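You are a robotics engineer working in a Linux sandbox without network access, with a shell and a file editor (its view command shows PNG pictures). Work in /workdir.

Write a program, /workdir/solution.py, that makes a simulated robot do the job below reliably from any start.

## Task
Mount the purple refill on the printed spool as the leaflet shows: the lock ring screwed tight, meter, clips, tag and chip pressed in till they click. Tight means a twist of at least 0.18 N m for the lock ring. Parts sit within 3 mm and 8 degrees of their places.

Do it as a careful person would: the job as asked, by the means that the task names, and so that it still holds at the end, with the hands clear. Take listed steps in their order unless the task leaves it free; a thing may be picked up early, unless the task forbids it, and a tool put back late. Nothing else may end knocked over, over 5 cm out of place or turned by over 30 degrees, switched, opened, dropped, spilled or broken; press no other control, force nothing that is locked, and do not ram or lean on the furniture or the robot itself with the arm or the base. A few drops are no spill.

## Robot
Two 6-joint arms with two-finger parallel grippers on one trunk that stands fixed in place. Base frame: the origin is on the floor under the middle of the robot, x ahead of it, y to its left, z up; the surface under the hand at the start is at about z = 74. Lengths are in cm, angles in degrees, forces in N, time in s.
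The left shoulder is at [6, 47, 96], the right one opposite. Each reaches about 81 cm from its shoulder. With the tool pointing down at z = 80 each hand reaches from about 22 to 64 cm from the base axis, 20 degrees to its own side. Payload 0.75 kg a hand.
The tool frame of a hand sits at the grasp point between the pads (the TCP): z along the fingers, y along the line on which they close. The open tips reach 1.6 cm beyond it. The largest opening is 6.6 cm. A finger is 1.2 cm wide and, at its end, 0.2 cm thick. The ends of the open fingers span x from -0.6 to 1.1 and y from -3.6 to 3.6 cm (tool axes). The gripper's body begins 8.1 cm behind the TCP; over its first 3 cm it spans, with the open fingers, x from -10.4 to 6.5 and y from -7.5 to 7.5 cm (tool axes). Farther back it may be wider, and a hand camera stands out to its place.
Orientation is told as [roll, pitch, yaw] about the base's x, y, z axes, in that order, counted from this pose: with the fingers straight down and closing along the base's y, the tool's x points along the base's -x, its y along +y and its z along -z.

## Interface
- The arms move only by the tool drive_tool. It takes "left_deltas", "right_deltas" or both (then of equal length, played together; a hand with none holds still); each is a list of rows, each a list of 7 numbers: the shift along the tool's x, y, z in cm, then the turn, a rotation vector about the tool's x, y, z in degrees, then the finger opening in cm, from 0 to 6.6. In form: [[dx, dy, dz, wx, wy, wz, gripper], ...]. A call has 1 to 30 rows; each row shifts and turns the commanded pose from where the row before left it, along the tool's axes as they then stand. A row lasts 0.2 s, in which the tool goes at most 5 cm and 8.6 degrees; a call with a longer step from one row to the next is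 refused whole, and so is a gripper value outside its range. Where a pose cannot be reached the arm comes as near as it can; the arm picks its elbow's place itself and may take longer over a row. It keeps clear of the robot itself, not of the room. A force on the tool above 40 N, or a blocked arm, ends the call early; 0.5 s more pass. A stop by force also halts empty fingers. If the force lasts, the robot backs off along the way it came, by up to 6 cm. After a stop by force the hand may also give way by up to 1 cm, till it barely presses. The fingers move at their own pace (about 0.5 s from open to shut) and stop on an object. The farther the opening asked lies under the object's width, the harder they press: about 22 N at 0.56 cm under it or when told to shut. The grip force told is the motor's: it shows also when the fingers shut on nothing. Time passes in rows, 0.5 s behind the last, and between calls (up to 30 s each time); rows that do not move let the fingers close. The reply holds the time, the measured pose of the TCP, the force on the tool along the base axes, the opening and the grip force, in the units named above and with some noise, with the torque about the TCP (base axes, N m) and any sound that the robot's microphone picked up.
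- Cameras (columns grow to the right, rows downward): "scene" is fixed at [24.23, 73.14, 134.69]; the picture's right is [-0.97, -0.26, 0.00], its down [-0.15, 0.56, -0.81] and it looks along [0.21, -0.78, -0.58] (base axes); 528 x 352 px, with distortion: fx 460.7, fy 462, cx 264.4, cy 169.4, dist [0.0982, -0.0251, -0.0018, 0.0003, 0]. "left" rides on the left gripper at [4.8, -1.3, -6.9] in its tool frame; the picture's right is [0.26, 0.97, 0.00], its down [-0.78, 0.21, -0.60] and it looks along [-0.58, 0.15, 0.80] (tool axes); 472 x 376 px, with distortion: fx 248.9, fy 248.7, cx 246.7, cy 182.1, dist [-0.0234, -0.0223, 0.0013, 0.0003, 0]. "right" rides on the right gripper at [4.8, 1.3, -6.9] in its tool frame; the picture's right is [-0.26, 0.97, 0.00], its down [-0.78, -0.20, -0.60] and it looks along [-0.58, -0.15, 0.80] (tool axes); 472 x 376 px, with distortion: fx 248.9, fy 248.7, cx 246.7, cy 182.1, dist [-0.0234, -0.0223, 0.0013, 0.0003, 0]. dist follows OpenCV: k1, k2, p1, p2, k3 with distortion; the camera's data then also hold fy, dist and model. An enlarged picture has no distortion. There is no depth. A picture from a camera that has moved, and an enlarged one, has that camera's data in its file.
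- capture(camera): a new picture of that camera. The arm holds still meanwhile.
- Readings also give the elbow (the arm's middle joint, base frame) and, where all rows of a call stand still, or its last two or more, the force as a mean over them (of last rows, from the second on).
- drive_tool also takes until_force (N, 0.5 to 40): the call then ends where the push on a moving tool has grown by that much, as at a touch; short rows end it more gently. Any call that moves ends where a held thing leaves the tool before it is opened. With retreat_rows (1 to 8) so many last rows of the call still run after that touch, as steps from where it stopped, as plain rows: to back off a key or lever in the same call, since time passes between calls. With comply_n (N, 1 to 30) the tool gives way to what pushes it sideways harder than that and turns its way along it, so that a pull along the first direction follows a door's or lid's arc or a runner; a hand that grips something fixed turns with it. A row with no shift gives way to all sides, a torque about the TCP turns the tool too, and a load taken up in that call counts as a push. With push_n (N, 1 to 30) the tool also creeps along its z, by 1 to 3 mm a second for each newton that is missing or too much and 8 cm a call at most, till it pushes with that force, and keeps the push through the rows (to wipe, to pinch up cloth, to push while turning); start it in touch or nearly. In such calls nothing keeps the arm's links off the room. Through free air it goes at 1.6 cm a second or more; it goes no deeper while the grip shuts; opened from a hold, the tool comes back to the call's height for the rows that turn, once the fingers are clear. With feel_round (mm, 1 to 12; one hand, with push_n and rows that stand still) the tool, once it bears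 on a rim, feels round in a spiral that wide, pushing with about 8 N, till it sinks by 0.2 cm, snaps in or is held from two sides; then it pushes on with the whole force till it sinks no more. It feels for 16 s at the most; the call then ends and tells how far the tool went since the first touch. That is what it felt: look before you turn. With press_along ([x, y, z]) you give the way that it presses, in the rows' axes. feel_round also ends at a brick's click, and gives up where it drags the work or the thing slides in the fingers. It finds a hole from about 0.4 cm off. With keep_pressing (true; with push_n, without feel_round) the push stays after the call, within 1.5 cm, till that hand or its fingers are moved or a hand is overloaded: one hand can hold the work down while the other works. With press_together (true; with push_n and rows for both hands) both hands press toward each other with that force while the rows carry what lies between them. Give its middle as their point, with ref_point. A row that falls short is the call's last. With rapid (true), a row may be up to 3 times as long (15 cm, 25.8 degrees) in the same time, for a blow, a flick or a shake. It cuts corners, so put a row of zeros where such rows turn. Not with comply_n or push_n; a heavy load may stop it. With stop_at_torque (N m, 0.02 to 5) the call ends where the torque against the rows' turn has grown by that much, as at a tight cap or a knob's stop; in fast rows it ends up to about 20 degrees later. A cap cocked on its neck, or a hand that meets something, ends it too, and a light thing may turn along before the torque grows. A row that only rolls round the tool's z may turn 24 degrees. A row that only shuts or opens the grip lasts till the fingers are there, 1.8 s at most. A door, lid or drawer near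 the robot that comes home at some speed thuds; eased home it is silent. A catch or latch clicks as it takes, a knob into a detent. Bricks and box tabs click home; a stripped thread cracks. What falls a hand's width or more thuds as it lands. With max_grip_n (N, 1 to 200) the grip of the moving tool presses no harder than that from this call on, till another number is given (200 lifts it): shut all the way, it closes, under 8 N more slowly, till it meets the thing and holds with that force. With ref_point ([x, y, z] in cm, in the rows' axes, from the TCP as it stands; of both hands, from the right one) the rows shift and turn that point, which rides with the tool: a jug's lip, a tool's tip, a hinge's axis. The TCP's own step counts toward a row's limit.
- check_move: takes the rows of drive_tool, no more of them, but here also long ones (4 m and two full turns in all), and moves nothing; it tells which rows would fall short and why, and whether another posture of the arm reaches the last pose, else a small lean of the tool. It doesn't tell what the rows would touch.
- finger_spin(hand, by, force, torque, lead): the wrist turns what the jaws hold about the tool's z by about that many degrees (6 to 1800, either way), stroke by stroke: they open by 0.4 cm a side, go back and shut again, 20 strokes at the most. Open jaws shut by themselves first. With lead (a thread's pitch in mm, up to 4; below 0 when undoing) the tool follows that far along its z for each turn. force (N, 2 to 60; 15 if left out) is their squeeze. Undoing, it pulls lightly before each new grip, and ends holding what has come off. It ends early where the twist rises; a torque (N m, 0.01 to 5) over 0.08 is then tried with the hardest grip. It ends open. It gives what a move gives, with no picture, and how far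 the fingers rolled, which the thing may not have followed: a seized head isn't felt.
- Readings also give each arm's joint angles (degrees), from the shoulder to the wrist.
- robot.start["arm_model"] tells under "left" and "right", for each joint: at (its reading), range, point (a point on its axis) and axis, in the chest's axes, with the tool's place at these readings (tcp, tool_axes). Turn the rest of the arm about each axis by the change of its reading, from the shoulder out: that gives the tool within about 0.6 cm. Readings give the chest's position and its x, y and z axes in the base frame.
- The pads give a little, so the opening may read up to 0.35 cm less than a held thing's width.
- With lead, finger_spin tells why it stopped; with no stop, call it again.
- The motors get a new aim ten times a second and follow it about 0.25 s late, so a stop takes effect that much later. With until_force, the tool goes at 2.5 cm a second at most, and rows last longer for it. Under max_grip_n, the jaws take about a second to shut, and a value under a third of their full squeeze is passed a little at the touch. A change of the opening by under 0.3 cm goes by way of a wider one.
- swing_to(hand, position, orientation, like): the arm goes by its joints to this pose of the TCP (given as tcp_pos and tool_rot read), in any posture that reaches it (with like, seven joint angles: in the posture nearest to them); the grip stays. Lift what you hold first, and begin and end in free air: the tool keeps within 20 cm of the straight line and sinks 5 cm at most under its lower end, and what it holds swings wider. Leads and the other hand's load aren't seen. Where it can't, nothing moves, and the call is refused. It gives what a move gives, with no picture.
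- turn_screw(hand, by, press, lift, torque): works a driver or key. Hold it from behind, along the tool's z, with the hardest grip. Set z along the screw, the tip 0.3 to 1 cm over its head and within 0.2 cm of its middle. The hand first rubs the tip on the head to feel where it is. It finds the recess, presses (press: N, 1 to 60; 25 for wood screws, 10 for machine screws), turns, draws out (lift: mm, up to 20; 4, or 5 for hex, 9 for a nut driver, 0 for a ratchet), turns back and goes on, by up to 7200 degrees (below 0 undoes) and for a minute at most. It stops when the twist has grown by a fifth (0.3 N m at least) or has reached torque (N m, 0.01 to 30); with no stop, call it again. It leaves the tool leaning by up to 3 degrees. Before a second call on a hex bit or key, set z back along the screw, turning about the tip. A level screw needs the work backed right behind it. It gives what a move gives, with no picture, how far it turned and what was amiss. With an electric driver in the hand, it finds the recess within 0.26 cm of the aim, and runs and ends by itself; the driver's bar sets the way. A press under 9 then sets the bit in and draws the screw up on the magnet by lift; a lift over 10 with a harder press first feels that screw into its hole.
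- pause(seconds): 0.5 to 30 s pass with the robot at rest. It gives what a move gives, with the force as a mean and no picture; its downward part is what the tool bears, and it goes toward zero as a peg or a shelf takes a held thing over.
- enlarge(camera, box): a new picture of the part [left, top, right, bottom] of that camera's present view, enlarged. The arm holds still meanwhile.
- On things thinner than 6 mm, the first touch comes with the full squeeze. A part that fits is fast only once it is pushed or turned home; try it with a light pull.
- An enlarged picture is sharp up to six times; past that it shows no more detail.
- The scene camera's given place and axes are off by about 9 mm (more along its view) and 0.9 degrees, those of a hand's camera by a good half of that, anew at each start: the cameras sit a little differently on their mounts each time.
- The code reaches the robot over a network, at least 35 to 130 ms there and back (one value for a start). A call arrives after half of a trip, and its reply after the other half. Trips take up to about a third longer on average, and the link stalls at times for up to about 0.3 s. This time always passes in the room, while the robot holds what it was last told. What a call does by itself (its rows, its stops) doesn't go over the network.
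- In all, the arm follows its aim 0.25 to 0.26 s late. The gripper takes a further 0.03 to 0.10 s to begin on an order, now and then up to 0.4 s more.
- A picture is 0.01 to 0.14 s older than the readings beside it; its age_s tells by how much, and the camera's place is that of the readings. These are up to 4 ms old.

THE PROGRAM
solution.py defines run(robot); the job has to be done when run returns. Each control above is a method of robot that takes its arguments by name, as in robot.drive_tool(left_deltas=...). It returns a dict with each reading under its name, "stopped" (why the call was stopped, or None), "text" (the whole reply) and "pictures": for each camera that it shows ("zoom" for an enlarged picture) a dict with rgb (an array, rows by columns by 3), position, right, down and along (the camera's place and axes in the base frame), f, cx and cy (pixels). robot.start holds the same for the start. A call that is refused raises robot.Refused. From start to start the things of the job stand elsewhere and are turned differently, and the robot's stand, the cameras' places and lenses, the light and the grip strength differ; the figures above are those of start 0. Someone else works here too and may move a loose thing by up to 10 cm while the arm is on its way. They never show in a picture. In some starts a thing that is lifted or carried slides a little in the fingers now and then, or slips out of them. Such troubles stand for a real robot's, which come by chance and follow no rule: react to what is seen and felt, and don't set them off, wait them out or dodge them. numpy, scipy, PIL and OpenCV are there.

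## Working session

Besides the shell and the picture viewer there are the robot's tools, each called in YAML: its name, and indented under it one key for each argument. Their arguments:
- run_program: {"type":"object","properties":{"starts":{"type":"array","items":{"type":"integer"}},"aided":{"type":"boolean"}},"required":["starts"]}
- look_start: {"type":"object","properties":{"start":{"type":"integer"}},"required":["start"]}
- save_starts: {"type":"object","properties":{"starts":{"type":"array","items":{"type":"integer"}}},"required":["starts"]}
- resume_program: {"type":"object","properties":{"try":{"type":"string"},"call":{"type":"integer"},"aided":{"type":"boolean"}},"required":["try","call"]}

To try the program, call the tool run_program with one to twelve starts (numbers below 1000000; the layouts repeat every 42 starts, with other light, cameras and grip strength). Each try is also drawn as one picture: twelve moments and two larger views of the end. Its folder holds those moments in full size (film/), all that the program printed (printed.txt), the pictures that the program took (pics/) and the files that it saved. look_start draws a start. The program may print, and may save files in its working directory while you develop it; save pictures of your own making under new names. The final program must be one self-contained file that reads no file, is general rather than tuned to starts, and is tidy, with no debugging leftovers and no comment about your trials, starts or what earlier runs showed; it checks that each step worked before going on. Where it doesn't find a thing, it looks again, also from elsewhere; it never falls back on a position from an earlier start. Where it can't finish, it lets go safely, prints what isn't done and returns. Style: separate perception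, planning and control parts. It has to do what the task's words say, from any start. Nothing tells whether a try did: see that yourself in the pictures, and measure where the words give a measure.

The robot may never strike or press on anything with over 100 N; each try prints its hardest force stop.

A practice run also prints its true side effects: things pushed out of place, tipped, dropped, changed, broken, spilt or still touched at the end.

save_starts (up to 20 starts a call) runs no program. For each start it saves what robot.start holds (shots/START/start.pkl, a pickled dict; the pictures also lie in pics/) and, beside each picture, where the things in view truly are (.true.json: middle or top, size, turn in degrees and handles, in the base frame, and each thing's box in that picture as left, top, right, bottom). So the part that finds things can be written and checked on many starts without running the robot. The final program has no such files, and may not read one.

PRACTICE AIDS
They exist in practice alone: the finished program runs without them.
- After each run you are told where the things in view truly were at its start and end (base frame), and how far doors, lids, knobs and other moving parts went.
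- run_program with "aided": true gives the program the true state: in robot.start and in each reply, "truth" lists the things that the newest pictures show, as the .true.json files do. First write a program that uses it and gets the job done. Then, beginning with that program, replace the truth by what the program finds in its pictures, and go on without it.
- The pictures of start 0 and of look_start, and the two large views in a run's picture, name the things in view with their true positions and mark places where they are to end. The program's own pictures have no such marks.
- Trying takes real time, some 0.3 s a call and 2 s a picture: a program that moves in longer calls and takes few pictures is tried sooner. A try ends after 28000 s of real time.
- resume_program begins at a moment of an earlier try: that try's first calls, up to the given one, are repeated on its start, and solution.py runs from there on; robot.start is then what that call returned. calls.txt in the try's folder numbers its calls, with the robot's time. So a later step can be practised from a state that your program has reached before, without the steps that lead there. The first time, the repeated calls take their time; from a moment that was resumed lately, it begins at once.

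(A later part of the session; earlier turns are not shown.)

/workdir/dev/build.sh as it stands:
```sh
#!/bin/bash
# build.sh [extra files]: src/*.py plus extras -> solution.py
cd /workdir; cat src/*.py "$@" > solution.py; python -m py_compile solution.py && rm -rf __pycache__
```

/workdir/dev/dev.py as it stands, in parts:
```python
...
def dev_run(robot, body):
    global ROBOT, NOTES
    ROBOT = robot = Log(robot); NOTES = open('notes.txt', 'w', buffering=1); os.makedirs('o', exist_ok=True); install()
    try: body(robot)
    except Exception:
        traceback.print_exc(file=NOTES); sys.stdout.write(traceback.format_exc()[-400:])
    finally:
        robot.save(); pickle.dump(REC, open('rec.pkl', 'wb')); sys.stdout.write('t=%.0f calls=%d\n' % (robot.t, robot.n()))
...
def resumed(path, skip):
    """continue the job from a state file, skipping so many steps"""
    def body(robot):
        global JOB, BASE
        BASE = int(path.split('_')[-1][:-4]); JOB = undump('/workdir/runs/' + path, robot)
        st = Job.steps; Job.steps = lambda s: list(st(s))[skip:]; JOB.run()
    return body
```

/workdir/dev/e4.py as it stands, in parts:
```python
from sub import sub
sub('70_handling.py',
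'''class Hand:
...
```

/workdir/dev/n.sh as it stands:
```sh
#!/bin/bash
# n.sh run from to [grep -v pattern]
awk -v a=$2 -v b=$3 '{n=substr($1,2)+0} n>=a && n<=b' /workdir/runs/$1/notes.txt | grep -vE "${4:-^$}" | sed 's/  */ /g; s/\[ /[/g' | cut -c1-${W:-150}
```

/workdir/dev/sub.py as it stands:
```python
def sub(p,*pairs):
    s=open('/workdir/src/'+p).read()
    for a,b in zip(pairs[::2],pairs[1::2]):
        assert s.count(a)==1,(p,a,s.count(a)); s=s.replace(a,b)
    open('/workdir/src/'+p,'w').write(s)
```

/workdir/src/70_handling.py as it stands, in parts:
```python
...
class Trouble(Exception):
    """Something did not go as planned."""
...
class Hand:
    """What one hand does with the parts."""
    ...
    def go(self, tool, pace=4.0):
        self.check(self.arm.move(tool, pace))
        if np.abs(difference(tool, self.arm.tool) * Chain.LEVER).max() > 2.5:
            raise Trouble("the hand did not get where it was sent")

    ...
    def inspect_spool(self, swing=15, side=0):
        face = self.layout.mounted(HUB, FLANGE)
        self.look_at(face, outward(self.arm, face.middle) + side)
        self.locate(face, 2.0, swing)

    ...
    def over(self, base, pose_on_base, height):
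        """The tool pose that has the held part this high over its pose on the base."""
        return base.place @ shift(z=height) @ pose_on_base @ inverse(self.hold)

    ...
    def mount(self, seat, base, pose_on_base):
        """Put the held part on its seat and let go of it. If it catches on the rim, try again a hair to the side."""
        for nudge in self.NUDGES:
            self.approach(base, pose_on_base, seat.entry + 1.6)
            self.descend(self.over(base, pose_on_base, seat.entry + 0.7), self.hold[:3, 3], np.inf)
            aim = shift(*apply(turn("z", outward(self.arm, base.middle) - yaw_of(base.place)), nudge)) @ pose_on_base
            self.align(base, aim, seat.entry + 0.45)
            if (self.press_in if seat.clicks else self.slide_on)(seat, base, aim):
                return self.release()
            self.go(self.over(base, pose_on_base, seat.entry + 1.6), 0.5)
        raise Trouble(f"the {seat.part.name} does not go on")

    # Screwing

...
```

```bash
cd /workdir; cat src/20_edges.py src/30_calibration.py; cat dev/dev.py | head -150; cat dev/all.py
```

```text
# ======================================================================
# Perception: pictures, and fitting a part's edges to them.
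# An edge is an array of rows (point, tangent) in the part's frame; its
# colour channel is brighter on the left of the tangent.
# ======================================================================

def pale(rgb):
    return rgb.min(-1)


def green(rgb):
    return rgb[..., 1] - (rgb[..., 0] + rgb[..., 2]) / 2


def warm(rgb):
    return rgb[..., 0] - rgb[..., 2]


def violet(rgb):
    return rgb[..., 2] - rgb[..., 1]


def grey(rgb):
    return pale(rgb) - np.maximum(violet(rgb), 0)


def dark(rgb):
    return -rgb[..., 1]


def black(rgb):
    return dark(rgb) - green(rgb)


def any_colour(rgb):
    """All three channels at once: an edge in them may step either way."""
    return rgb


class Picture:
    """An undistorted picture from a hand's camera, which the arm's calibration places."""

    def __init__(self, data, arm):
        self.rgb = data["rgb"].astype(np.float32)
        self.focal, self.centre = data["f"], np.array([data["cx"], data["cy"]])
        self.size = np.array(self.rgb.shape[1::-1])
        self.arm, self.joints, self.opening = arm, arm.joints, arm.opening
        self.fingers, self.in_the_way, self.channels = (-1, 1), [], {}

    @property
    def camera(self):
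        return self.arm.true_tool(self.joints) @ self.arm.mount

    def channel(self, colour):
        if colour not in self.channels:
            self.channels[colour] = cv2.GaussianBlur(colour(self.rgb), (0, 0), 0.8)
        return self.channels[colour]

    def pixels(self, points):
        """Where points given in the camera's frame show."""
        return points[..., :2] / np.maximum(points[..., 2:], 0.1) * self.focal + self.centre

    def project(self, points):
        return self.pixels(apply(inverse(self.camera), points))

    def ground(self, pixels, height):
        """Where the rays through these pixels meet a level plane."""
        camera, flat = self.camera, (np.asarray(pixels, float) - self.centre) / self.focal
        rays = np.concatenate([flat, np.ones_like(flat[..., :1])], -1) @ camera[:3, :3].T
        return camera[:3, 3] + rays * (height - camera[2, 3]) / np.minimum(rays[..., 2:], -1e-3)

    def holds(self, pixels, margin=3):
        return ((pixels >= margin) & (pixels < self.size - margin)).all(-1)

    def hides(self, points):
        """Which points, given in the camera's frame, lie behind the fingers or a thing in the way."""
        hidden = np.zeros(len(points), bool)
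        for side in self.fingers:
            frame = shift(y=-side * self.opening / 2) @ self.arm.mount
            hidden |= behind_faces(frame[:3, 3], apply(frame, points), FINGER_FACES * [1, side, 1, 1])
        for frame, body in self.in_the_way:
            hidden |= behind_body(frame[:3, 3], apply(frame, points), body, 0.06)
        return hidden

    def behind(self, things):
        """This picture, with these things taken to hide what lies behind them."""
        self.in_the_way = [(inverse(thing.place) @ self.camera, thing.part.body) for thing in things]
        return self


def camera_pose(data):
    return pose(orthonormal(np.transpose([data["right"], data["down"], data["along"]])), data["position"])


def behind_faces(eye, points, faces):
    """Which lines of sight pass through the convex body whose faces are rows (normal, offset)."""
    at_eye, at_points = faces[:, :3] @ eye - faces[:, 3], points @ faces[:, :3].T - faces[:, 3]
    share = at_eye / (at_eye - at_points + 1e-9)
    enters = np.where(at_points < at_eye, share, 0).max(1)
    leaves = np.where(at_points > at_eye, share, 1).min(1)
    return np.maximum(enters, 0) < np.minimum(leaves, 1)


def behind_body(eye, points, body, margin):
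    """Which lines of sight pass through a body made of tubes (inner radius, outer radius, foot, top)."""
    hidden, sight = np.zeros(len(points), bool), eye - points
    nearest = -(points[:, :2] * sight[:, :2]).sum(1) / ((sight[:, :2] ** 2).sum(1) + 1e-9)
    for inner, outer, foot, top in body:
        enters, leaves = np.sort(np.clip(([[foot - margin], [top + margin]] - points[:, 2]) / sight[:, 2], 0, 1), 0)
        radii = [np.hypot(*(points + share[:, None] * sight)[:, :2].T)
                 for share in (enters, leaves, np.clip(nearest, enters, leaves))]
        hidden |= (leaves > enters) & (radii[2] < outer + margin) & (np.maximum(*radii[:2]) > inner - margin)
    return hidden


def line(start, end, count=8):
    start, end = np.array(start, float), np.array(end, float)
    share = np.linspace(0.12, 0.88, count)[:, None]
    return np.c_[start + share * (end - start), np.tile((end - start) / np.linalg.norm(end - start), (count, 1))]


def arc(radius, z, start=0, end=360, count=60):
    angle = np.radians(start + (np.arange(count) + 0.5) * (end - start) / count)
    cos, sin, level = np.cos(angle), np.sin(angle), np.zeros(count)
    return np.c_[radius * cos, radius * sin, level + z, -sin, cos, level]


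def rectangle(half_x, half_y, z, count=8):
    corners = [(half_x * i, half_y * j, z) for i, j in ((-1, -1), (1, -1), (1, 1), (-1, 1))]
    return np.concatenate([line(corners[k - 1], corners[k], count) for k in range(4)])


def flipped(edge):
    return edge * [1, 1, 1, -1, -1, -1]


def placed(frame, edge):
    return np.c_[apply(frame, edge[:, :3]), edge[:, 3:] @ frame[:3, :3].T]


def facing(edge, eye):
    """Where the wall under a level edge faces the eye."""
    return (eye[0] - edge[:, 0]) * edge[:, 4] - (eye[1] - edge[:, 1]) * edge[:, 3] > 0


def edges_in_view(picture, shape, seen):
    """For a shape at the pose `seen` in the camera's frame: channel, points, pixels and normals of its edges."""
    eye = inverse(seen)[:3, 3]
    for colour, edge in shape.edges(eye):
        points = apply(seen, edge[:, :3])
        pixels = picture.pixels(points)
        along = picture.pixels(points + 0.01 * edge[:, 3:] @ seen[:3, :3].T) - pixels
        normals = np.c_[along[:, 1], -along[:, 0]] / (np.linalg.norm(along, axis=1)[:, None] + 1e-12)
        keep = picture.holds(pixels) & ~picture.hides(points) & ~behind_body(eye, edge[:, :3], shape.body[1:], -0.08)
        if keep.any():
            yield colour, edge[keep, :3], pixels[keep], normals[keep]


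def find_edges(image, pixels, normals, reach):
    """How far along each normal the image steps up most, and by how much."""
    offsets = np.arange(-reach - 1.5, reach + 1.51, 0.5)
    profile = 0
    for side in (-2, 0, 2):
        grid = pixels[:, None] + offsets[:, None] * normals[:, None] + side * normals[:, None, ::-1] * [1, -1]
        profile = profile + cv2.remap(image, grid.astype(np.float32), None, cv2.INTER_LINEAR,
                                      borderMode=cv2.BORDER_REPLICATE) / 3
    slope, offsets = profile[:, 2:] - profile[:, :-2], offsets[2:-2]
    if image.ndim == 3:
        slope = np.linalg.norm(slope, axis=2)
    before, here, after = slope[:, :-2], slope[:, 1:-1], slope[:, 2:]
    peaks = here * ((here >= before) & (here >= after))
    best = np.arange(len(peaks)), np.argmax(peaks * np.exp(-0.5 * (offsets / reach) ** 2), 1)
    fine = 0.25 * np.clip((before - after) / (before - 2 * here + after - 1e-9), -1, 1)
    return (offsets + fine)[best], peaks[best]


@dataclass
class Fit:
    place: np.ndarray
    support: float           # the share of the edges in view that the picture bears out
    coverage: float          # the share of the edges that are in view


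def coverage(picture, shape, place):
    seen = inverse(picture.camera) @ place
    total = sum(len(edge) for _, edge in shape.edges(inverse(seen)[:3, 3]))
    return sum(len(points) for _, points, _, _ in edges_in_view(picture, shape, seen)) / total


def refine(picture, shape, guess, spread, reaches=(0.3, 0.15, 0.08, 0.05, 0.05)):
    """Fit a shape's pose to its edges, looking as far as `reaches` for each.

    `spread` is the doubt about the guess: cm along and degrees about the shape's axes.
    """
    stiffness = 1 / np.r_[spread[:3], np.radians(spread[3:])] ** 2
    camera, estimate, support = inverse(picture.camera), guess, 0.0
    for reach in reaches:
        rows, misses, scales, total = [], [], [], 0
        seen = camera @ estimate
        for colour, points, pixels, normals in edges_in_view(picture, shape, seen):
            inside = apply(seen, points)
            span = max(2.0, reach * picture.focal / inside[:, 2].mean())
            miss, strength = find_edges(picture.channel(colour), pixels, normals, span)
            pull = np.c_[normals, -(normals * inside[:, :2]).sum(1) / inside[:, 2]] @ seen[:3, :3]
            pull *= picture.focal / inside[:, 2:]
            found = strength > EDGE_STRENGTH
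            rows.append(np.c_[pull, np.cross(points, pull)][found])
            misses.append(miss[found])
            scales.append(np.full(found.sum(), max(0.5, span / 5)))
            total += len(points)
        if total < 8:
            return Fit(guess, 0.0, 0.0)
        rows, misses, scales = map(np.concatenate, (rows, misses, scales))
        drift, step = to_twist(inverse(guess) @ estimate), np.zeros(6)
        for _ in range(6):
            weights = 0.1 / (scales ** 2 + (misses - rows @ step) ** 2)
            step = np.linalg.solve(rows.T * weights @ rows + np.diag(stiffness),
                                   rows.T * weights @ misses - stiffness * drift)
        estimate = estimate @ from_twist(step)
        support = (np.abs(misses - rows @ step) < 2.5 * scales).sum() / total
    return Fit(estimate, support, coverage(picture, shape, estimate))


def search(picture, shape, guess, reach, turns=(np.eye(4),), scales=(1,)):
    """Of these turns and distances, the pose within `reach` across the view whose edges lie best on the picture's."""
    camera = picture.camera
    start = inverse(camera) @ guess
    cell = max(2.0, reach * picture.focal / start[2, 3] / 22)
    half = int(reach * picture.focal / start[2, 3] / cell) + 1
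    windows, best, most = {}, guess, 0.0
    for turned in turns:
        for scale in scales:
            seen = pose(start[:3, :3], start[:3, 3] * scale) @ turned
            score = np.zeros((2 * half + 1, 2 * half + 1))
            for colour, _, pixels, normals in edges_in_view(picture, shape, seen):
                if colour not in windows:
                    windows[colour] = slope_windows(picture.channel(colour), cell, half)
                column, row = np.round((pixels + 0.5) / cell - 0.5).astype(int).T
                directions = (normals @ [1, -1j]) ** (2 if colour is any_colour else 1)
                score += np.tensordot(directions.astype(np.complex64), windows[colour][row, column], 1).real
            if score.max() > most:
                row, column = np.unravel_index(score.argmax(), score.shape)
                seen[:2, 3] += np.array([column - half, row - half]) * cell * seen[2, 3] / picture.focal
                best, most = camera @ seen, score.max()
    return best


def slope_windows(image, cell, half):
    """For each cell of the shrunk image, the slopes around it as complex numbers; squared if they may go either way."""
    small = cv2.resize(cv2.GaussianBlur(image, (0, 0), 0.7 * cell), None, fx=1 / cell, fy=1 / cell,
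                       interpolation=cv2.INTER_AREA)
    slopes, weak = np.gradient(small, axis=1) + 1j * np.gradient(small, axis=0), 1.5 * EDGE_STRENGTH
    if image.ndim == 3:
        slopes = (slopes ** 2).sum(2) / ((np.abs(slopes) ** 2).sum(2) + weak ** 2)
    else:
        slopes /= np.hypot(np.abs(slopes), weak)
    slopes = np.pad(slopes.astype(np.complex64), (half, half + 1))
    return np.lib.stride_tricks.sliding_window_view(slopes, (2 * half + 1, 2 * half + 1))


# ======================================================================
# Perception: calibrating joints and hand cameras from what the cameras see.
# ======================================================================

def fit_mount(arm, picture):
    """Where the camera sits on the hand, from a picture of the fingertips, and how well that fits."""
    picture.fingers, shape = (), fingertips(picture.opening)
    tips = search(picture, shape, arm.tool @ shift(*TIP), 1.2, scales=np.arange(0.84, 1.17, 0.02))
    fit = refine(picture, shape, tips, [0.3, 0.3, 0.3, 0.3, 0.3, 0.6], (0.15, 0.08, 0.04, 0.03, 0.03))
    return shift(*TIP) @ inverse(fit.place) @ picture.camera, fit.support


class Calibration:
    """Joint offsets and camera mounts under which all sightings of the level plates agree."""

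    ARM_SPREAD = np.r_[np.radians([1, 1, 1, 2.5, 2.5, 2.5]), [0.08] * 3, [0.6] * 3, np.radians([0.5] * 3)]
    SIGHTING_SPREAD = np.r_[0.04, 0.04, 0.04, np.radians([0.2, 0.2, 0.12])]
    MOUNT_SPREAD = np.r_[0.01, 0.01, 0.02, np.radians([0.5, 0.5, 0.2])]

    def __init__(self, arms):
        self.arms, self.table = arms, TABLE
        self.sightings, self.mounts, self.landmarks = [], [], {}

    def add_mount(self, arm, mount):
        self.mounts.append((arm, mount))

    def add_sighting(self, picture, landmark, place):
        self.sightings.append((picture.arm, picture.joints, landmark, inverse(picture.camera) @ place))
        self.landmarks.setdefault(landmark, np.r_[place[:2, 3], yaw_of(place)])

    def place_of(self, landmark):
        x, y, yaw = self.landmarks[landmark]
        return upright(x, y, self.table, yaw)

    def error_of(self, sighting):
        arm, joints, landmark, seen = sighting
        return difference(arm.true_tool(joints) @ arm.mount @ seen, self.place_of(landmark)) / self.SIGHTING_SPREAD

    def is_sound(self, arm):
        """Whether this arm has sightings enough, and nearly all of them agree."""
        agree = [np.abs(self.error_of(sighting)).max() < 6 for sighting in self.sightings if sighting[0] is arm]
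        return sum(agree) >= max(5, 0.75 * len(agree)) and any(owner is arm for owner, _ in self.mounts)

    def solve(self):
        values = np.concatenate([arm.corrections for arm in self.arms] + [[self.table], *self.landmarks.values()])
        for tolerance in (np.inf, np.inf, 6, 4, 3):
            misfit = self._misfit(values)
            slopes = np.transpose([self._misfit(values + 1e-4 * unit) - misfit for unit in np.eye(len(values))]) / 1e-4
            weights = 1 / np.sqrt(1 + (misfit / tolerance) ** 2)
            values = values - np.linalg.lstsq(slopes * weights[:, None], misfit * weights, rcond=None)[0]
        self._misfit(values)

    def _misfit(self, values):
        misfit = []
        for arm in self.arms:
            arm.correct(values[:15])
            misfit.append(values[:15] / self.ARM_SPREAD)
            values = values[15:]
        self.table = values[0]
        self.landmarks = dict(zip(self.landmarks, values[1:].reshape(-1, 3)))
        misfit.append([(self.table - TABLE) / 0.1])
        for arm, mount in self.mounts:
            misfit.append(to_twist(shift(*-TIP) @ arm.mount @ inverse(mount) @ shift(*TIP)) / self.MOUNT_SPREAD)
        return np.concatenate(misfit + [self.error_of(sighting) for sighting in self.sightings])


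# ---------------------------------------------------------------- dev helpers
import pickle, time, sys, traceback, os, functools
np.set_printoptions(precision=2, suppress=True, linewidth=190)
NAMES = {'hub':'spool hub', 'coil':'refill coil', 'flange':'spool flange', 'pod':'desiccant pod', 'lock ring':'lock ring',
         'meter':'humidity meter', 'clip':'filament clip', 'tag':'material tag', 'chip':'colour chip', 'tipped pod':'desiccant pod ', 'flipped meter':'humidity meter '}
PARTS = {NAMES[p.name]: p for p in (HUB, COIL, FLANGE, RING, POD, METER, CLIP, TAG, CHIP, TIPPED_POD, FLIPPED_METER)}
REC = []; ROBOT = None; NOTES = None; JOB = None; BASE = 0
def note(*a):
    if NOTES: print(f'#{ROBOT.n()}', *a, file=NOTES)
class Log:
    def __init__(s, robot):
        s.r = robot; s.start = robot.start; s.Refused = robot.Refused; s.log = [('start', {}, robot.start)]; s.last = robot.start; s.seen = robot.start.get('truth', []); s.t = 0
    def __getattr__(s, name):
        def call(**k):
            r = getattr(s.r, name)(**k); c = dict(r); s.t = r.get('time_s', s.t)
            if 'time_s' in r: s.last = r
            if r.get('pictures'):
                c['pictures'] = {a: dict(p, rgb=cv2.imencode('.jpg', p['rgb'], [cv2.IMWRITE_JPEG_QUALITY, 30])[1]) for a, p in r['pictures'].items()}
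                s.seen = r.get('truth', [])
                if JOB: c['corrections'] = [a.corrections for a in JOB.arms]
            s.log.append((name, k, c))
            extra = [l for l in r.get('text', '').split('\n') if l and (not l.startswith(('time_s', 'left_', 'right_', 'chest', 'taken', 'truth')) and 'times; it has' not in l and 'joints allow' not in l or 'out of reach' in l)]
            if name == 'drive_tool' and JOB:
                for h in JOB.hands.values():
                    if h.held and r[h.arm.hand + '_gripper_force'] < 12: note('   slack', r[h.arm.hand + '_gripper_force'], r[h.arm.hand + '_opening'])
            if extra and not (name == 'check_move' and 'short' not in r['text']): note('   !!', name, str(extra)[:330])
            return r
        return call
    def save(s): pickle.dump(s.log, open('log.pkl', 'wb'))
    def n(s): return len(s.log) - 1 + BASE
def fmt(T):
    U = T if T[2, 2] > 0 else T @ turn('y', 180)
    return '(%.2f %.2f %.2f y%.1f l%.1f)' % (*T[:3, 3], yaw_of(U), lean_of(U))
def err(a, b):
    d = difference(a, b); return np.r_[d[:3], np.degrees(d[3:])]
def overlay(p, model, X, sc=1.2):
    im = cv2.resize(p.rgb.astype(np.uint8)[..., ::-1].copy(), None, fx=sc, fy=sc, interpolation=cv2.INTER_CUBIC)
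    if model:
      for j, (c, _, px, _) in enumerate(edges_in_view(p, model, inverse(p.camera) @ X)):
        for u in px: cv2.circle(im, tuple(int(v) for v in ((u + .5) * sc - .5) * 16), 14, [(0, 0, 255), (0, 255, 255), (255, 255, 0), (255, 0, 255)][j % 4], -1, cv2.LINE_AA, 4)
    return im
def truth_layout(T):
    L = Layout(); todo = L.spool + L.loose
    for t in T:
        if t['name'] in PARTS:
            th = [x for x in todo if x.part is PARTS[t['name']] and x.place is None][0]; th.place = upright(*t['centre'][:2], 74, t['yaw'] + 15 * (t['name'] == 'lock ring'))
    px, py = ([t['centre'][:2] for t in T if t['name'] == 'blue pulley'] + [(45, 45)])[0]
    L.set_ground((GRID[..., 0] > px - 18) & (GRID[..., 0] < px + 21) & (GRID[..., 1] > py - 60) & (GRID[..., 1] < py - 2), GRID[..., 0] < px + 24); return L
def dump(obj, name):
    class P(pickle.Pickler):
        def persistent_id(s, o):
            if isinstance(o, Part): return ('part', o.name)
            if isinstance(o, Grip): return ('grip', [(p.name, p.grips.index(o)) for p in PARTS.values() if o in p.grips][0])
            if isinstance(o, Seat): return ('seat', SEATS.index(o))
            if isinstance(o, Log): return ('robot',)
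            if type(o).__name__ in ('Arm', 'Hand', 'Layout', 'Thing', 'Chain', 'Calibration', 'Job', 'Scout'):
                k = id(o)
                if k not in s.ids: s.ids[k] = o; s.todo.append(o)
                return ('obj', type(o).__name__, k)
    with open(name, 'wb') as f:
        p = P(f); p.ids = {}; p.todo = []; p.dump(obj)
        while p.todo:
            o = p.todo.pop(); p.dump((id(o), o.__dict__))
def undump(name, robot):
    objs = {}
    class U(pickle.Unpickler):
        def persistent_load(s, k):
            if k[0] == 'part': return PARTS[NAMES[k[1]]]
            if k[0] == 'grip': return PARTS[NAMES[k[1][0]]].grips[k[1][1]]
            if k[0] == 'seat': return SEATS[k[1]]
            if k[0] == 'robot': return robot
            if k[2] not in objs: objs[k[2]] = object.__new__(globals()[k[1]])
            return objs[k[2]]
    with open(name, 'rb') as f:
        u = U(f); obj = u.load()
        try:
            while 1:
                k, d = u.load(); objs[k].__dict__.update(d)
        except EOFError: pass
    return obj
def vs_truth(part, X):
    T = [t for t in ROBOT.seen if t['name'] == NAMES.get(part.name, '').strip()]
    if not T: return ''
    c = apply(X, [0, 0, part.height / 2]); t = min(T, key=lambda t: np.hypot(*(c[:2] - t['centre'][:2])))
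    dy = wrap(yaw_of(X) - t['yaw'] - 15 * (part is RING), part.symmetry) if part.symmetry else 0
    return 'T[%.2f %.2f %.2f y%.0f tilt%s]' % (*(c[:2] - t['centre'][:2]), X[2, 3] - t['foot_top_z'][0], dy, t['tilt'])
def install():
    g = globals(); rf = refine
    def refine_(picture, shape, guess, spread, *a):
        f = rf(picture, shape, guess, spread, *a); fr = sys._getframe(1)
        if fr.f_code.co_name in ('find_held', 'find_fallen'): return f
        while fr.f_code.co_name in ('find_upright', 'find_free', 'find_fallen', 'recognise', 'w', 'refine_either_way', '<genexpr>', 'beats_look_alike'): fr = fr.f_back
        who = fr.f_code.co_name
        REC.append((ROBOT.n(), who, shape.name, guess, spread, a, picture.in_the_way, picture.fingers, picture.camera, f.place, f.support, f.coverage))
        note(' ', who, shape.name, 's%.2f c%.2f' % (f.support, f.coverage), fmt(f.place), err(f.place, guess) if who in ('check_hold', 'follow', 'check_seat') else '', vs_truth(shape, f.place))
        cv2.imwrite(f'o/{ROBOT.n():04d}_{who}_{shape.name.split()[-1]}.jpg', overlay(picture, shape, f.place), [cv2.IMWRITE_JPEG_QUALITY, 85]); return f
    g['refine'] = refine_
    fh = find_held
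    def find_held_(picture, part, tool, hold):
        f = fh(picture, part, tool, hold)
        REC.append((ROBOT.n(), 'check_hold', part.name, tool, hold, (), [], picture.fingers, picture.camera, f.place, f.support, f.coverage))
        note('  check_hold', part.name, 's%.2f c%.2f' % (f.support, f.coverage), fmt(f.place), err(f.place, tool @ hold), vs_truth(part, f.place), 'open %.2f' % picture.opening)
        cv2.imwrite(f'o/{ROBOT.n():04d}_check_hold_{part.name.split()[-1]}.jpg', overlay(picture, part, f.place), [cv2.IMWRITE_JPEG_QUALITY, 85]); return f
    g['find_held'] = find_held_
    def hook(cls, name, before=None, after=None):
        fn = getattr(cls, name)
        @functools.wraps(fn)
        def w(s, *a, **k):
            if before: note(name, before(s, *a, **k))
            r = fn(s, *a, **k)
            if after: note(' ', name, after(s, r, *a, **k))
            return r
        setattr(cls, name, w)
    F = lambda h: np.array(ROBOT.last[h.arm.hand + '_ft_force'])
    hook(Hand, 'take', lambda s, th, tr: f'{th.part.name} {s.arm.hand} final={tr.final} w={tr.grip.width} askew={tr.askew} from {fmt(th.place @ tr.grasp)} to {fmt(tr.goal @ tr.grasp)} t={ROBOT.t:.0f}')
    hook(Hand, 'descend', None, lambda s, r, goal, pt, *a: apply(s.arm.tool, pt) - apply(goal, pt))
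    hook(Hand, 'grab', None, lambda s, r, th, tr: 'opening %.2f/%.2f' % (s.arm.opening, tr.grip.width))
    hook(Hand, 'lower', None, lambda s, r, base, p, h: f'{h:.2f} -> {s.off_seat(base, p)[1]:.2f} {err(s.held.place, base.place @ p)[[0, 1, 3, 4, 5]]} F{F(s)}')
    hook(Hand, 'slide_on', None, lambda s, r, *a: r); hook(Hand, 'press_in', None, lambda s, r, *a: r)
    hook(Hand, 'put_down', lambda s, p=None: fmt(p) if p is not None else 'rest')
    hook(Hand, 'turn_ring', None, lambda s, r, ring: r)
    hook(Arm, 'lean', None, lambda s, r, f, *a: f"{f} J6 {np.degrees(s.joints[5]):.0f} Tz {s.twist:.2f} z {s.tool[2, 3]:.2f} F{np.array(ROBOT.last[s.hand + '_ft_force'])}")
    hook(Scout, 'calibrate', None, lambda s, r: ' '.join(str(np.degrees(h.arm.corrections[:6])) for h in s.hands))
    hook(Scout, 'survey', lambda s, *a, **k: '')
    hook(Calibration, 'is_sound', None, lambda s, r, arm: [round(float(np.abs(s.error_of(x)).max()), 1) for x in s.sightings if x[0] is arm])
    sc = Job.succeeds
    def succeeds(s, name, step, arguments):
        dump(s, f'st_{ROBOT.n()}.pkl'); note('STEP', name, 't=%.0f' % ROBOT.t); return sc(s, name, step, arguments)
    Job.succeeds = succeeds
    def print_(*a):
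        note('PRINT', *a)
        if not str(a[0]).startswith('Done'): sys.stdout.write(f'#{ROBOT.n()} ' + ' '.join(map(str, a))[:200] + '\n')
    g['print'] = lambda *a, **k: __import__('builtins').print(*a, **k) if k else print_(*a)
def dev_run(robot, body):
    global ROBOT, NOTES
    ROBOT = robot = Log(robot); NOTES = open('notes.txt', 'w', buffering=1); os.makedirs('o', exist_ok=True); install()
    try: body(robot)
    except Exception:
        traceback.print_exc(file=NOTES); sys.stdout.write(traceback.format_exc()[-400:])
    finally:
        robot.save(); pickle.dump(REC, open('rec.pkl', 'wb')); sys.stdout.write('t=%.0f calls=%d\n' % (robot.t, robot.n()))
def whole(robot):
    global JOB
    JOB = Job(robot); JOB.run()
def resumed(path, skip):
    """continue the job from a state file, skipping so many steps"""
    def body(robot):
        global JOB, BASE
def run(robot): dev_run(robot, whole)
```

```bash
cd /workdir/dev; cat sub.py; python - <<'EOF'
from sub import sub
sub('70_handling.py',
'''            self.go(self.over(base, pose_on_base, seat.entry + 1.6), 0.5)
        raise Trouble(f"the {seat.part.name} does not go on")''',
'''            self.go(self.over(base, pose_on_base, seat.entry + 1.6), 0.5)
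            if seat.clicks:
                self.inspect_spool()
        raise Trouble(f"the {seat.part.name} does not go on")''')
EOF
sed -n 148,200p dev.py; cat res1.py; ls /workdir/runs/040_start58/*.pkl; grep -n "^ *643\|^ *644\|^ *645" /workdir/runs/040_start58/calls.txt | cut -c1-150
```

```text
def sub(p,*pairs):
    s=open('/workdir/src/'+p).read()
    for a,b in zip(pairs[::2],pairs[1::2]):
        assert s.count(a)==1,(p,a,s.count(a)); s=s.replace(a,b)
    open('/workdir/src/'+p,'w').write(s)
    """continue the job from a state file, skipping so many steps"""
    def body(robot):
        global JOB, BASE
        BASE = int(path.split('_')[-1][:-4]); JOB = undump('/workdir/runs/' + path, robot)
        st = Job.steps; Job.steps = lambda s: list(st(s))[skip:]; JOB.run()
    return body
def run(robot):
    def body(robot):
        global JOB, BASE
        BASE = 516; JOB = J = undump('/workdir/runs/035_start49/st_495.pkl', robot)
        for a in J.arms: a.read(robot.start)
        J.arms[0].aim = J.arms[0].joints.copy(); J.arms[0].grip = 0
        [t for t in J.layout.loose if t.part is METER][0].fallen = True; J.layout.doubt_all()
        st = Job.steps; Job.steps = lambda s: list(st(s))[7:8]; J.run()
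    dev_run(robot, body)
/workdir/runs/040_start58/log.pkl
/workdir/runs/040_start58/rec.pkl
/workdir/runs/040_start58/st_0.pkl
/workdir/runs/040_start58/st_113.pkl
/workdir/runs/040_start58/st_192.pkl
/workdir/runs/040_start58/st_257.pkl
/workdir/runs/040_start58/st_288.pkl
/workdir/runs/040_start58/st_427.pkl
/workdir/runs/040_start58/st_463.pkl
/workdir/runs/040_start58/st_501.pkl
/workdir/runs/040_start58/st_537.pkl
/workdir/runs/040_start58/st_573.pkl
/workdir/runs/040_start58/st_60.pkl
/workdir/runs/040_start58/st_609.pkl
/workdir/runs/040_start58/st_786.pkl
643:643 892.7 s drive_tool
644:644 894.3 s drive_tool
645:645 895.5 s drive_tool
```

```bash
cd /workdir/dev; cat > miss1.py <<'EOF'
def run(robot):
    Hand.NUDGES = ((0.4, 0.1, 0), (0, 0, 0), (0, 0, 0), (0, 0.12, 0))
    dev_run(robot, resumed('040_start58/st_463.pkl', 7))
EOF
cd /workdir; dev/build.sh dev/dev.py dev/miss1.py; echo ok
```

```text
ok
```

resume_program:
  try: "040_start58"
  call: 463
  aided: true

```text
start 58: the program ran to its end; ended at 1083 s after 298 calls; force stops 0; side effects: none; picture: runs/041_start58/film.png
truly, at the start (base frame, cm): spool hub middle [47.5, 11.2, 77.5], turned -88.0 degrees; refill coil middle [52.6, 30.5, 76.1], turned -114.0 degrees; spool flange middle [48.7, -6.3, 74.6], turned 81.0 degrees; desiccant pod middle [38.9, 28.0, 76.8], turned -55.0 degrees; lock ring middle [29.5, 2.4, 74.6], turned -78.0 degrees; humidity meter middle [30.1, 25.9, 74.8], turned 92.0 degrees; filament clip middle [26.9, -5.5, 74.6], turned -8.0 degrees; filament clip middle [32.6, 33.5, 74.6], turned 126.0 degrees; material tag middle [31.4, -9.2, 74.6], turned 166.0 degrees; colour chip middle [36.8, -6.8, 74.6], turned -29.0 degrees; blue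 pulley middle [42.0, 43.0, 74.8], turned 90.0 degrees
truly, at the end (base frame, cm): spool hub middle [35.1, 17.9, 77.5], turned 144.0 degrees; refill coil middle [35.1, 17.8, 76.5], turned 106.0 degrees; spool flange middle [35.1, 17.9, 79.2], turned 144.0 degrees; desiccant pod middle [35.2, 17.8, 77.2], turned -76.0 degrees; lock ring middle [35.1, 17.9, 80.4], turned 138.0 degrees; humidity meter middle [35.1, 17.9, 81.2], turned 144.0 degrees; filament clip middle [40.3, 14.2, 79.7], turned -36.0 degrees; filament clip middle [30.0, 21.6, 79.7], turned 144.0 degrees; material tag middle [37.8, 21.6, 79.6], turned 145.0 degrees; colour chip middle [32.5, 14.2, 79.6], turned -126.0 degrees; blue pulley middle [42.0, 43.0, 74.8], turned 90.0 degrees; brown mailer right inner wall middle [37.3, 52.9, 74.1], turned to -0.0 degrees (shut 90.0, open 0.0); brown mailer right wall top middle [37.3, 56.2, 74.1], turned to -0.0 degrees (shut 90.0, open 0.0); brown mailer right front ear middle [29.2, 60.8, 74.1], turned to -0.0 degrees (shut 90.0, open 0.0); brown mailer right outer wall middle [37.3, 59.6, 74.1], turned to -0.0 degrees (shut 90.0, open 0.0); brown mailer right back ear middle [45.4, 60.8, 74.1], turned to 0.0 degrees (shut 90.0, open 0.0)
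truly, parts that move: brown mailer right inner wall turns from 90 (shut) to 0 (open) degrees: -0 at the start, -0 to -0 on the way, -0 at the end; brown mailer right wall top turns from 90 (shut) to 0 (open) degrees: -0 at the start, -0 to -0 on the way, -0 at the end; brown mailer right outer wall turns from 90 (shut) to 0 (open) degrees: -0 at the start, -0 to -0 on the way, -0 at the end; brown mailer right back ear turns from 90 (shut) to 0 (open) degrees: 0 at the start, 0 to 0 on the way, 0 at the end; brown mailer right front ear turns from 90 (shut) to 0 (open) degrees: -0 at the start, -0 to -0 on the way, -0 at the end; brown mailer right lid wing turns from 90 (shut) to 0 (open) degrees: 0 at the start, 0 to 0 on the way, 0 at the end
#761 The refill is mounted.
t=1082 calls=761
```

```bash
cd /workdir; dev/n.sh 041_start58 463 800 'descend|check_hold|follow|lean 6|lean 11' | cut -c1-130 | head -90
```

```text
#463 STEP the meter t=0
#463 survey 
#465 take meter left final=True w=4.5 askew=0.0 from (30.51 26.09 76.71 y-87.8 l0.0) to (37.41 16.26 83.00 y-33.5 l0.0) t=0
#468 locate meter s1.00 c1.00 (30.34 26.15 73.99 y92.0 l0.0) T[0.24 0.25 -0.01 y0 tilt0]
#471 locate meter s1.00 c1.00 (30.35 26.20 73.96 y91.9 l0.0) T[0.25 0.30 -0.04 y-0 tilt0]
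#475 grab opening 4.27/4.50
#483 locate flange s0.98 c0.32 (37.26 16.36 78.59 y146.6 l0.1) T[0.36 0.26 -0.01 y1 tilt0]
#491 lower 0.00 -> 0.59 [0.31 -0.37 -0.82 -0.85 -0.23] F[-1.6 1.1 13.5]
#494 lean 16 J6 10 Tz -0.01 z 83.35 F[0.1 -1.3 27.6]
#495 lean 22 J6 10 Tz 0.00 z 83.32 F[0.5 -2.4 32.7]
#496 press_in False
#501 locate flange s0.99 c0.33 (36.89 16.78 78.62 y147.0 l0.0) T[0.29 0.28 0.02 y-0 tilt0]
#506 locate flange s0.98 c0.30 (36.86 16.72 78.64 y147.1 l0.1) T[0.26 0.22 0.04 y0 tilt0]
#515 lower 0.00 -> 0.13 [0.07 -0.08 -0.04 -0.3 -0.25] F[-0.2 0.3 2.8]
#516 !! drive_tool ['heard: snap']
#517 press_in True
#522 locate flange s0.99 c0.63 (36.97 16.73 78.58 y147.0 l0.0) T[0.37 0.33 -0.02 y-0 tilt0]
#523 check_seat meter s0.92 c1.00 (36.98 16.69 80.32 y146.5 l0.2) [0. -0.04 0.09 -0.02 0.15 -0.41] T[0.38 0.19 0.02 y-0 tilt0]
#523 PRINT Done: the meter.
#523 STEP the clip t=734
#523 survey 
#525 take clip left final=True w=2.0 askew=0.0 from (33.12 33.79 76.06 y-53.3 l0.0) to (31.87 20.05 81.08 y-33.0 l0.0) t=734
#529 locate clip s0.97 c1.00 (32.82 33.77 73.97 y-53.5 l0.2) T[0.22 0.28 -0.03 y1 tilt0]
#531 locate clip s0.97 c1.00 (32.83 33.78 73.98 y-53.7 l0.1) T[0.23 0.28 -0.02 y0 tilt0]
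#534 grab opening 1.92/2.00
#544 locate flange s0.90 c0.13 (36.94 16.73 78.60 y146.9 l0.1) T[0.35 0.33 0.00 y-0 tilt0]
#551 lower 0.00 -> 0.28 [0.31 -0.23 -0.42 -0.33 0.08] F[0. 0.1 7. ]
#554 press_in False
#561 locate flange s0.86 c0.49 (36.42 17.09 78.59 y146.7 l0.0) T[0.32 0.29 -0.01 y-0 tilt0]
#568 locate flange s0.88 c0.11 (36.42 17.10 78.57 y146.7 l0.0) T[0.32 0.30 -0.03 y-0 tilt0]
#576 !! drive_tool ['heard: snap']
#576 lower 0.00 -> 0.09 [0.05 -0.05 0.08 0.14 -0.11] F[-0.2 2.1 4.8]
#576 press_in True
#581 locate flange s1.00 c0.52 (36.43 17.06 78.55 y146.9 l0.1) T[0.34 0.26 -0.05 y-0 tilt0]
#582 check_seat clip s1.00 c0.80 (31.18 20.50 78.93 y-33.5 l0.3) [0.02 0. -0.02 0.13 0.13 -0.35] T[0.29 0.30 -0.07 y-0 tilt0]
#582 PRINT Done: the clip.
#582 STEP the clip t=811
#582 survey 
#584 take clip left final=True w=1.2 askew=0.0 from (27.37 -5.02 76.16 y-97.6 l10.0) to (41.71 13.63 81.13 y-123.1 l10.0) t=811
#588 locate clip s0.83 c1.00 (27.31 -5.19 73.92 y-7.6 l0.1) T[0.41 0.31 -0.08 y0 tilt0]
#590 locate clip s0.94 c1.00 (27.30 -5.22 73.91 y-7.6 l0.1) T[0.40 0.28 -0.09 y0 tilt0]
#593 grab opening 1.13/1.20
#603 locate flange s0.81 c0.19 (36.41 17.01 78.62 y146.9 l0.1) T[0.31 0.21 0.02 y-0 tilt0]
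#609 lower 0.00 -> 0.48 [0.41 -0.29 -0.95 -0.91 0.35] F[2.7 -1.5 8.8]
#612 press_in False
#617 locate flange s0.81 c0.55 (35.71 17.58 78.60 y146.1 l0.0) T[0.31 0.28 -0.00 y0 tilt0]
#624 locate flange s0.76 c0.18 (35.66 17.46 78.60 y146.1 l0.1) T[0.26 0.16 0.00 y0 tilt0]
#629 lower 0.00 -> 0.20 [0.03 0.08 0. 0.16 0.28] F[-1.3 0.7 3.1]
#630 !! drive_tool ['heard: snap']
#631 press_in True
#636 locate flange s0.99 c0.48 (35.72 17.54 78.58 y146.1 l0.1) T[0.32 0.24 -0.02 y0 tilt0]
#637 check_seat clip s1.00 c1.00 (40.95 14.02 79.03 y-34.3 l0.4) [0.01 -0.02 0.06 0.35 0.23 -0.39] T[0.35 0.21 0.03 y-0 tilt0]
#637 PRINT Done: the clip.
#637 STEP the tag t=889
#637 survey 
#639 take tag left final=True w=2.6 askew=0.0 from (31.94 -8.58 76.30 y-104.3 l18.0) to (38.39 21.51 81.34 y-123.9 l18.0) t=889
#643 locate tag s1.00 c1.00 (31.83 -8.89 73.98 y-14.3 l0.0) T[0.43 0.31 -0.02 y-0 tilt0]
#646 locate tag s1.00 c1.00 (31.82 -8.93 73.95 y-14.3 l0.1) T[0.43 0.27 -0.05 y-0 tilt0]
#650 grab opening 2.47/2.60
#660 locate flange s0.97 c0.23 (35.65 17.50 78.61 y146.1 l0.2) T[0.25 0.20 0.01 y0 tilt0]
#669 lower 0.00 -> 0.30 [0.07 -0.06 0.03 -0.29 0.35] F[-0.1 -0.1 5.5]
#672 lean 16 J6 -108 Tz 0.07 z 81.34 F[-1.2 -3.2 21.6]
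#673 lean 22 J6 -108 Tz 0.09 z 81.26 F[-2.2 -4.5 26.7]
#674 press_in False
#679 locate flange s0.87 c0.44 (35.48 17.68 78.58 y147.7 l0.0) T[0.28 0.28 -0.02 y-0 tilt0]
#684 locate flange s0.99 c0.21 (35.46 17.63 78.71 y147.7 l0.1) T[0.26 0.23 0.11 y-0 tilt0]
#690 lower 0.00 -> 0.19 [0.03 0.07 -0.07 0.1 -0.06] F[0.5 -0.5 1.2]
#691 !! drive_tool ['heard: snap']
#692 press_in True
#697 locate flange s0.94 c0.53 (35.63 17.82 78.58 y147.0 l0.1) T[0.33 0.32 -0.02 y0 tilt0]
#698 check_seat tag s0.88 c1.00 (38.02 21.66 79.15 y-31.6 l1.5) [-0.1 0.01 0.15 1.09 0.86 1.4 ] T[0.23 0.25 0.15 y0 tilt0]
#698 PRINT Done: the tag.
#698 STEP the chip t=982
#698 survey 
#700 take chip left final=True w=1.4 askew=0.0 from (37.01 -6.40 76.30 y-29.2 l18.0) to (33.24 14.14 81.33 y-123.0 l17.9) t=982
#704 locate chip s0.90 c1.00 (37.21 -6.53 74.00 y-29.4 l0.2) T[0.41 0.27 -0.00 y-0 tilt0]
#706 locate chip s0.89 c1.00 (37.24 -6.53 73.97 y-29.4 l0.2) T[0.44 0.27 -0.03 y-0 tilt0]
#709 grab opening 1.27/1.40
#719 locate flange s0.99 c0.21 (35.57 17.76 78.64 y147.0 l0.1) T[0.26 0.26 0.04 y0 tilt0]
#728 lower 0.00 -> 0.29 [0.2 -0.2 -0.23 -0.42 0.16] F[-1.1 1.1 3.6]
#731 lean 16 J6 -96 Tz -0.02 z 81.44 F[0.7 -4.4 22.9]
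#732 lean 22 J6 -96 Tz 0.08 z 81.34 F[-1.5 -5.3 25.1]
#733 press_in False
#738 locate flange s0.96 c0.48 (35.57 18.10 78.57 y145.1 l0.0) T[0.37 0.30 -0.03 y0 tilt0]
#743 locate flange s1.00 c0.21 (35.48 18.07 78.62 y145.2 l0.1) T[0.28 0.27 0.02 y0 tilt0]
#751 lower 0.00 -> 0.06 [-0.01 0.03 -0.15 -0.01 0.04] F[0.3 0.1 4.2]
#752 !! drive_tool ['heard: snap']
#753 press_in True
#758 locate flange s0.94 c0.48 (35.45 18.20 78.57 y144.4 l0.1) T[0.35 0.30 -0.03 y0 tilt0]
#759 check_seat chip s0.83 c1.00 (32.72 14.60 79.10 y-125.6 l1.9) [-0.06 0.14 0.11 1.66 0.85 0.05] T[0.22 0.38 0.10 y0 tilt0]
```

```bash
cd /workdir; dev/build.sh dev/dev.py dev/all.py
```

```text
(no output)
```

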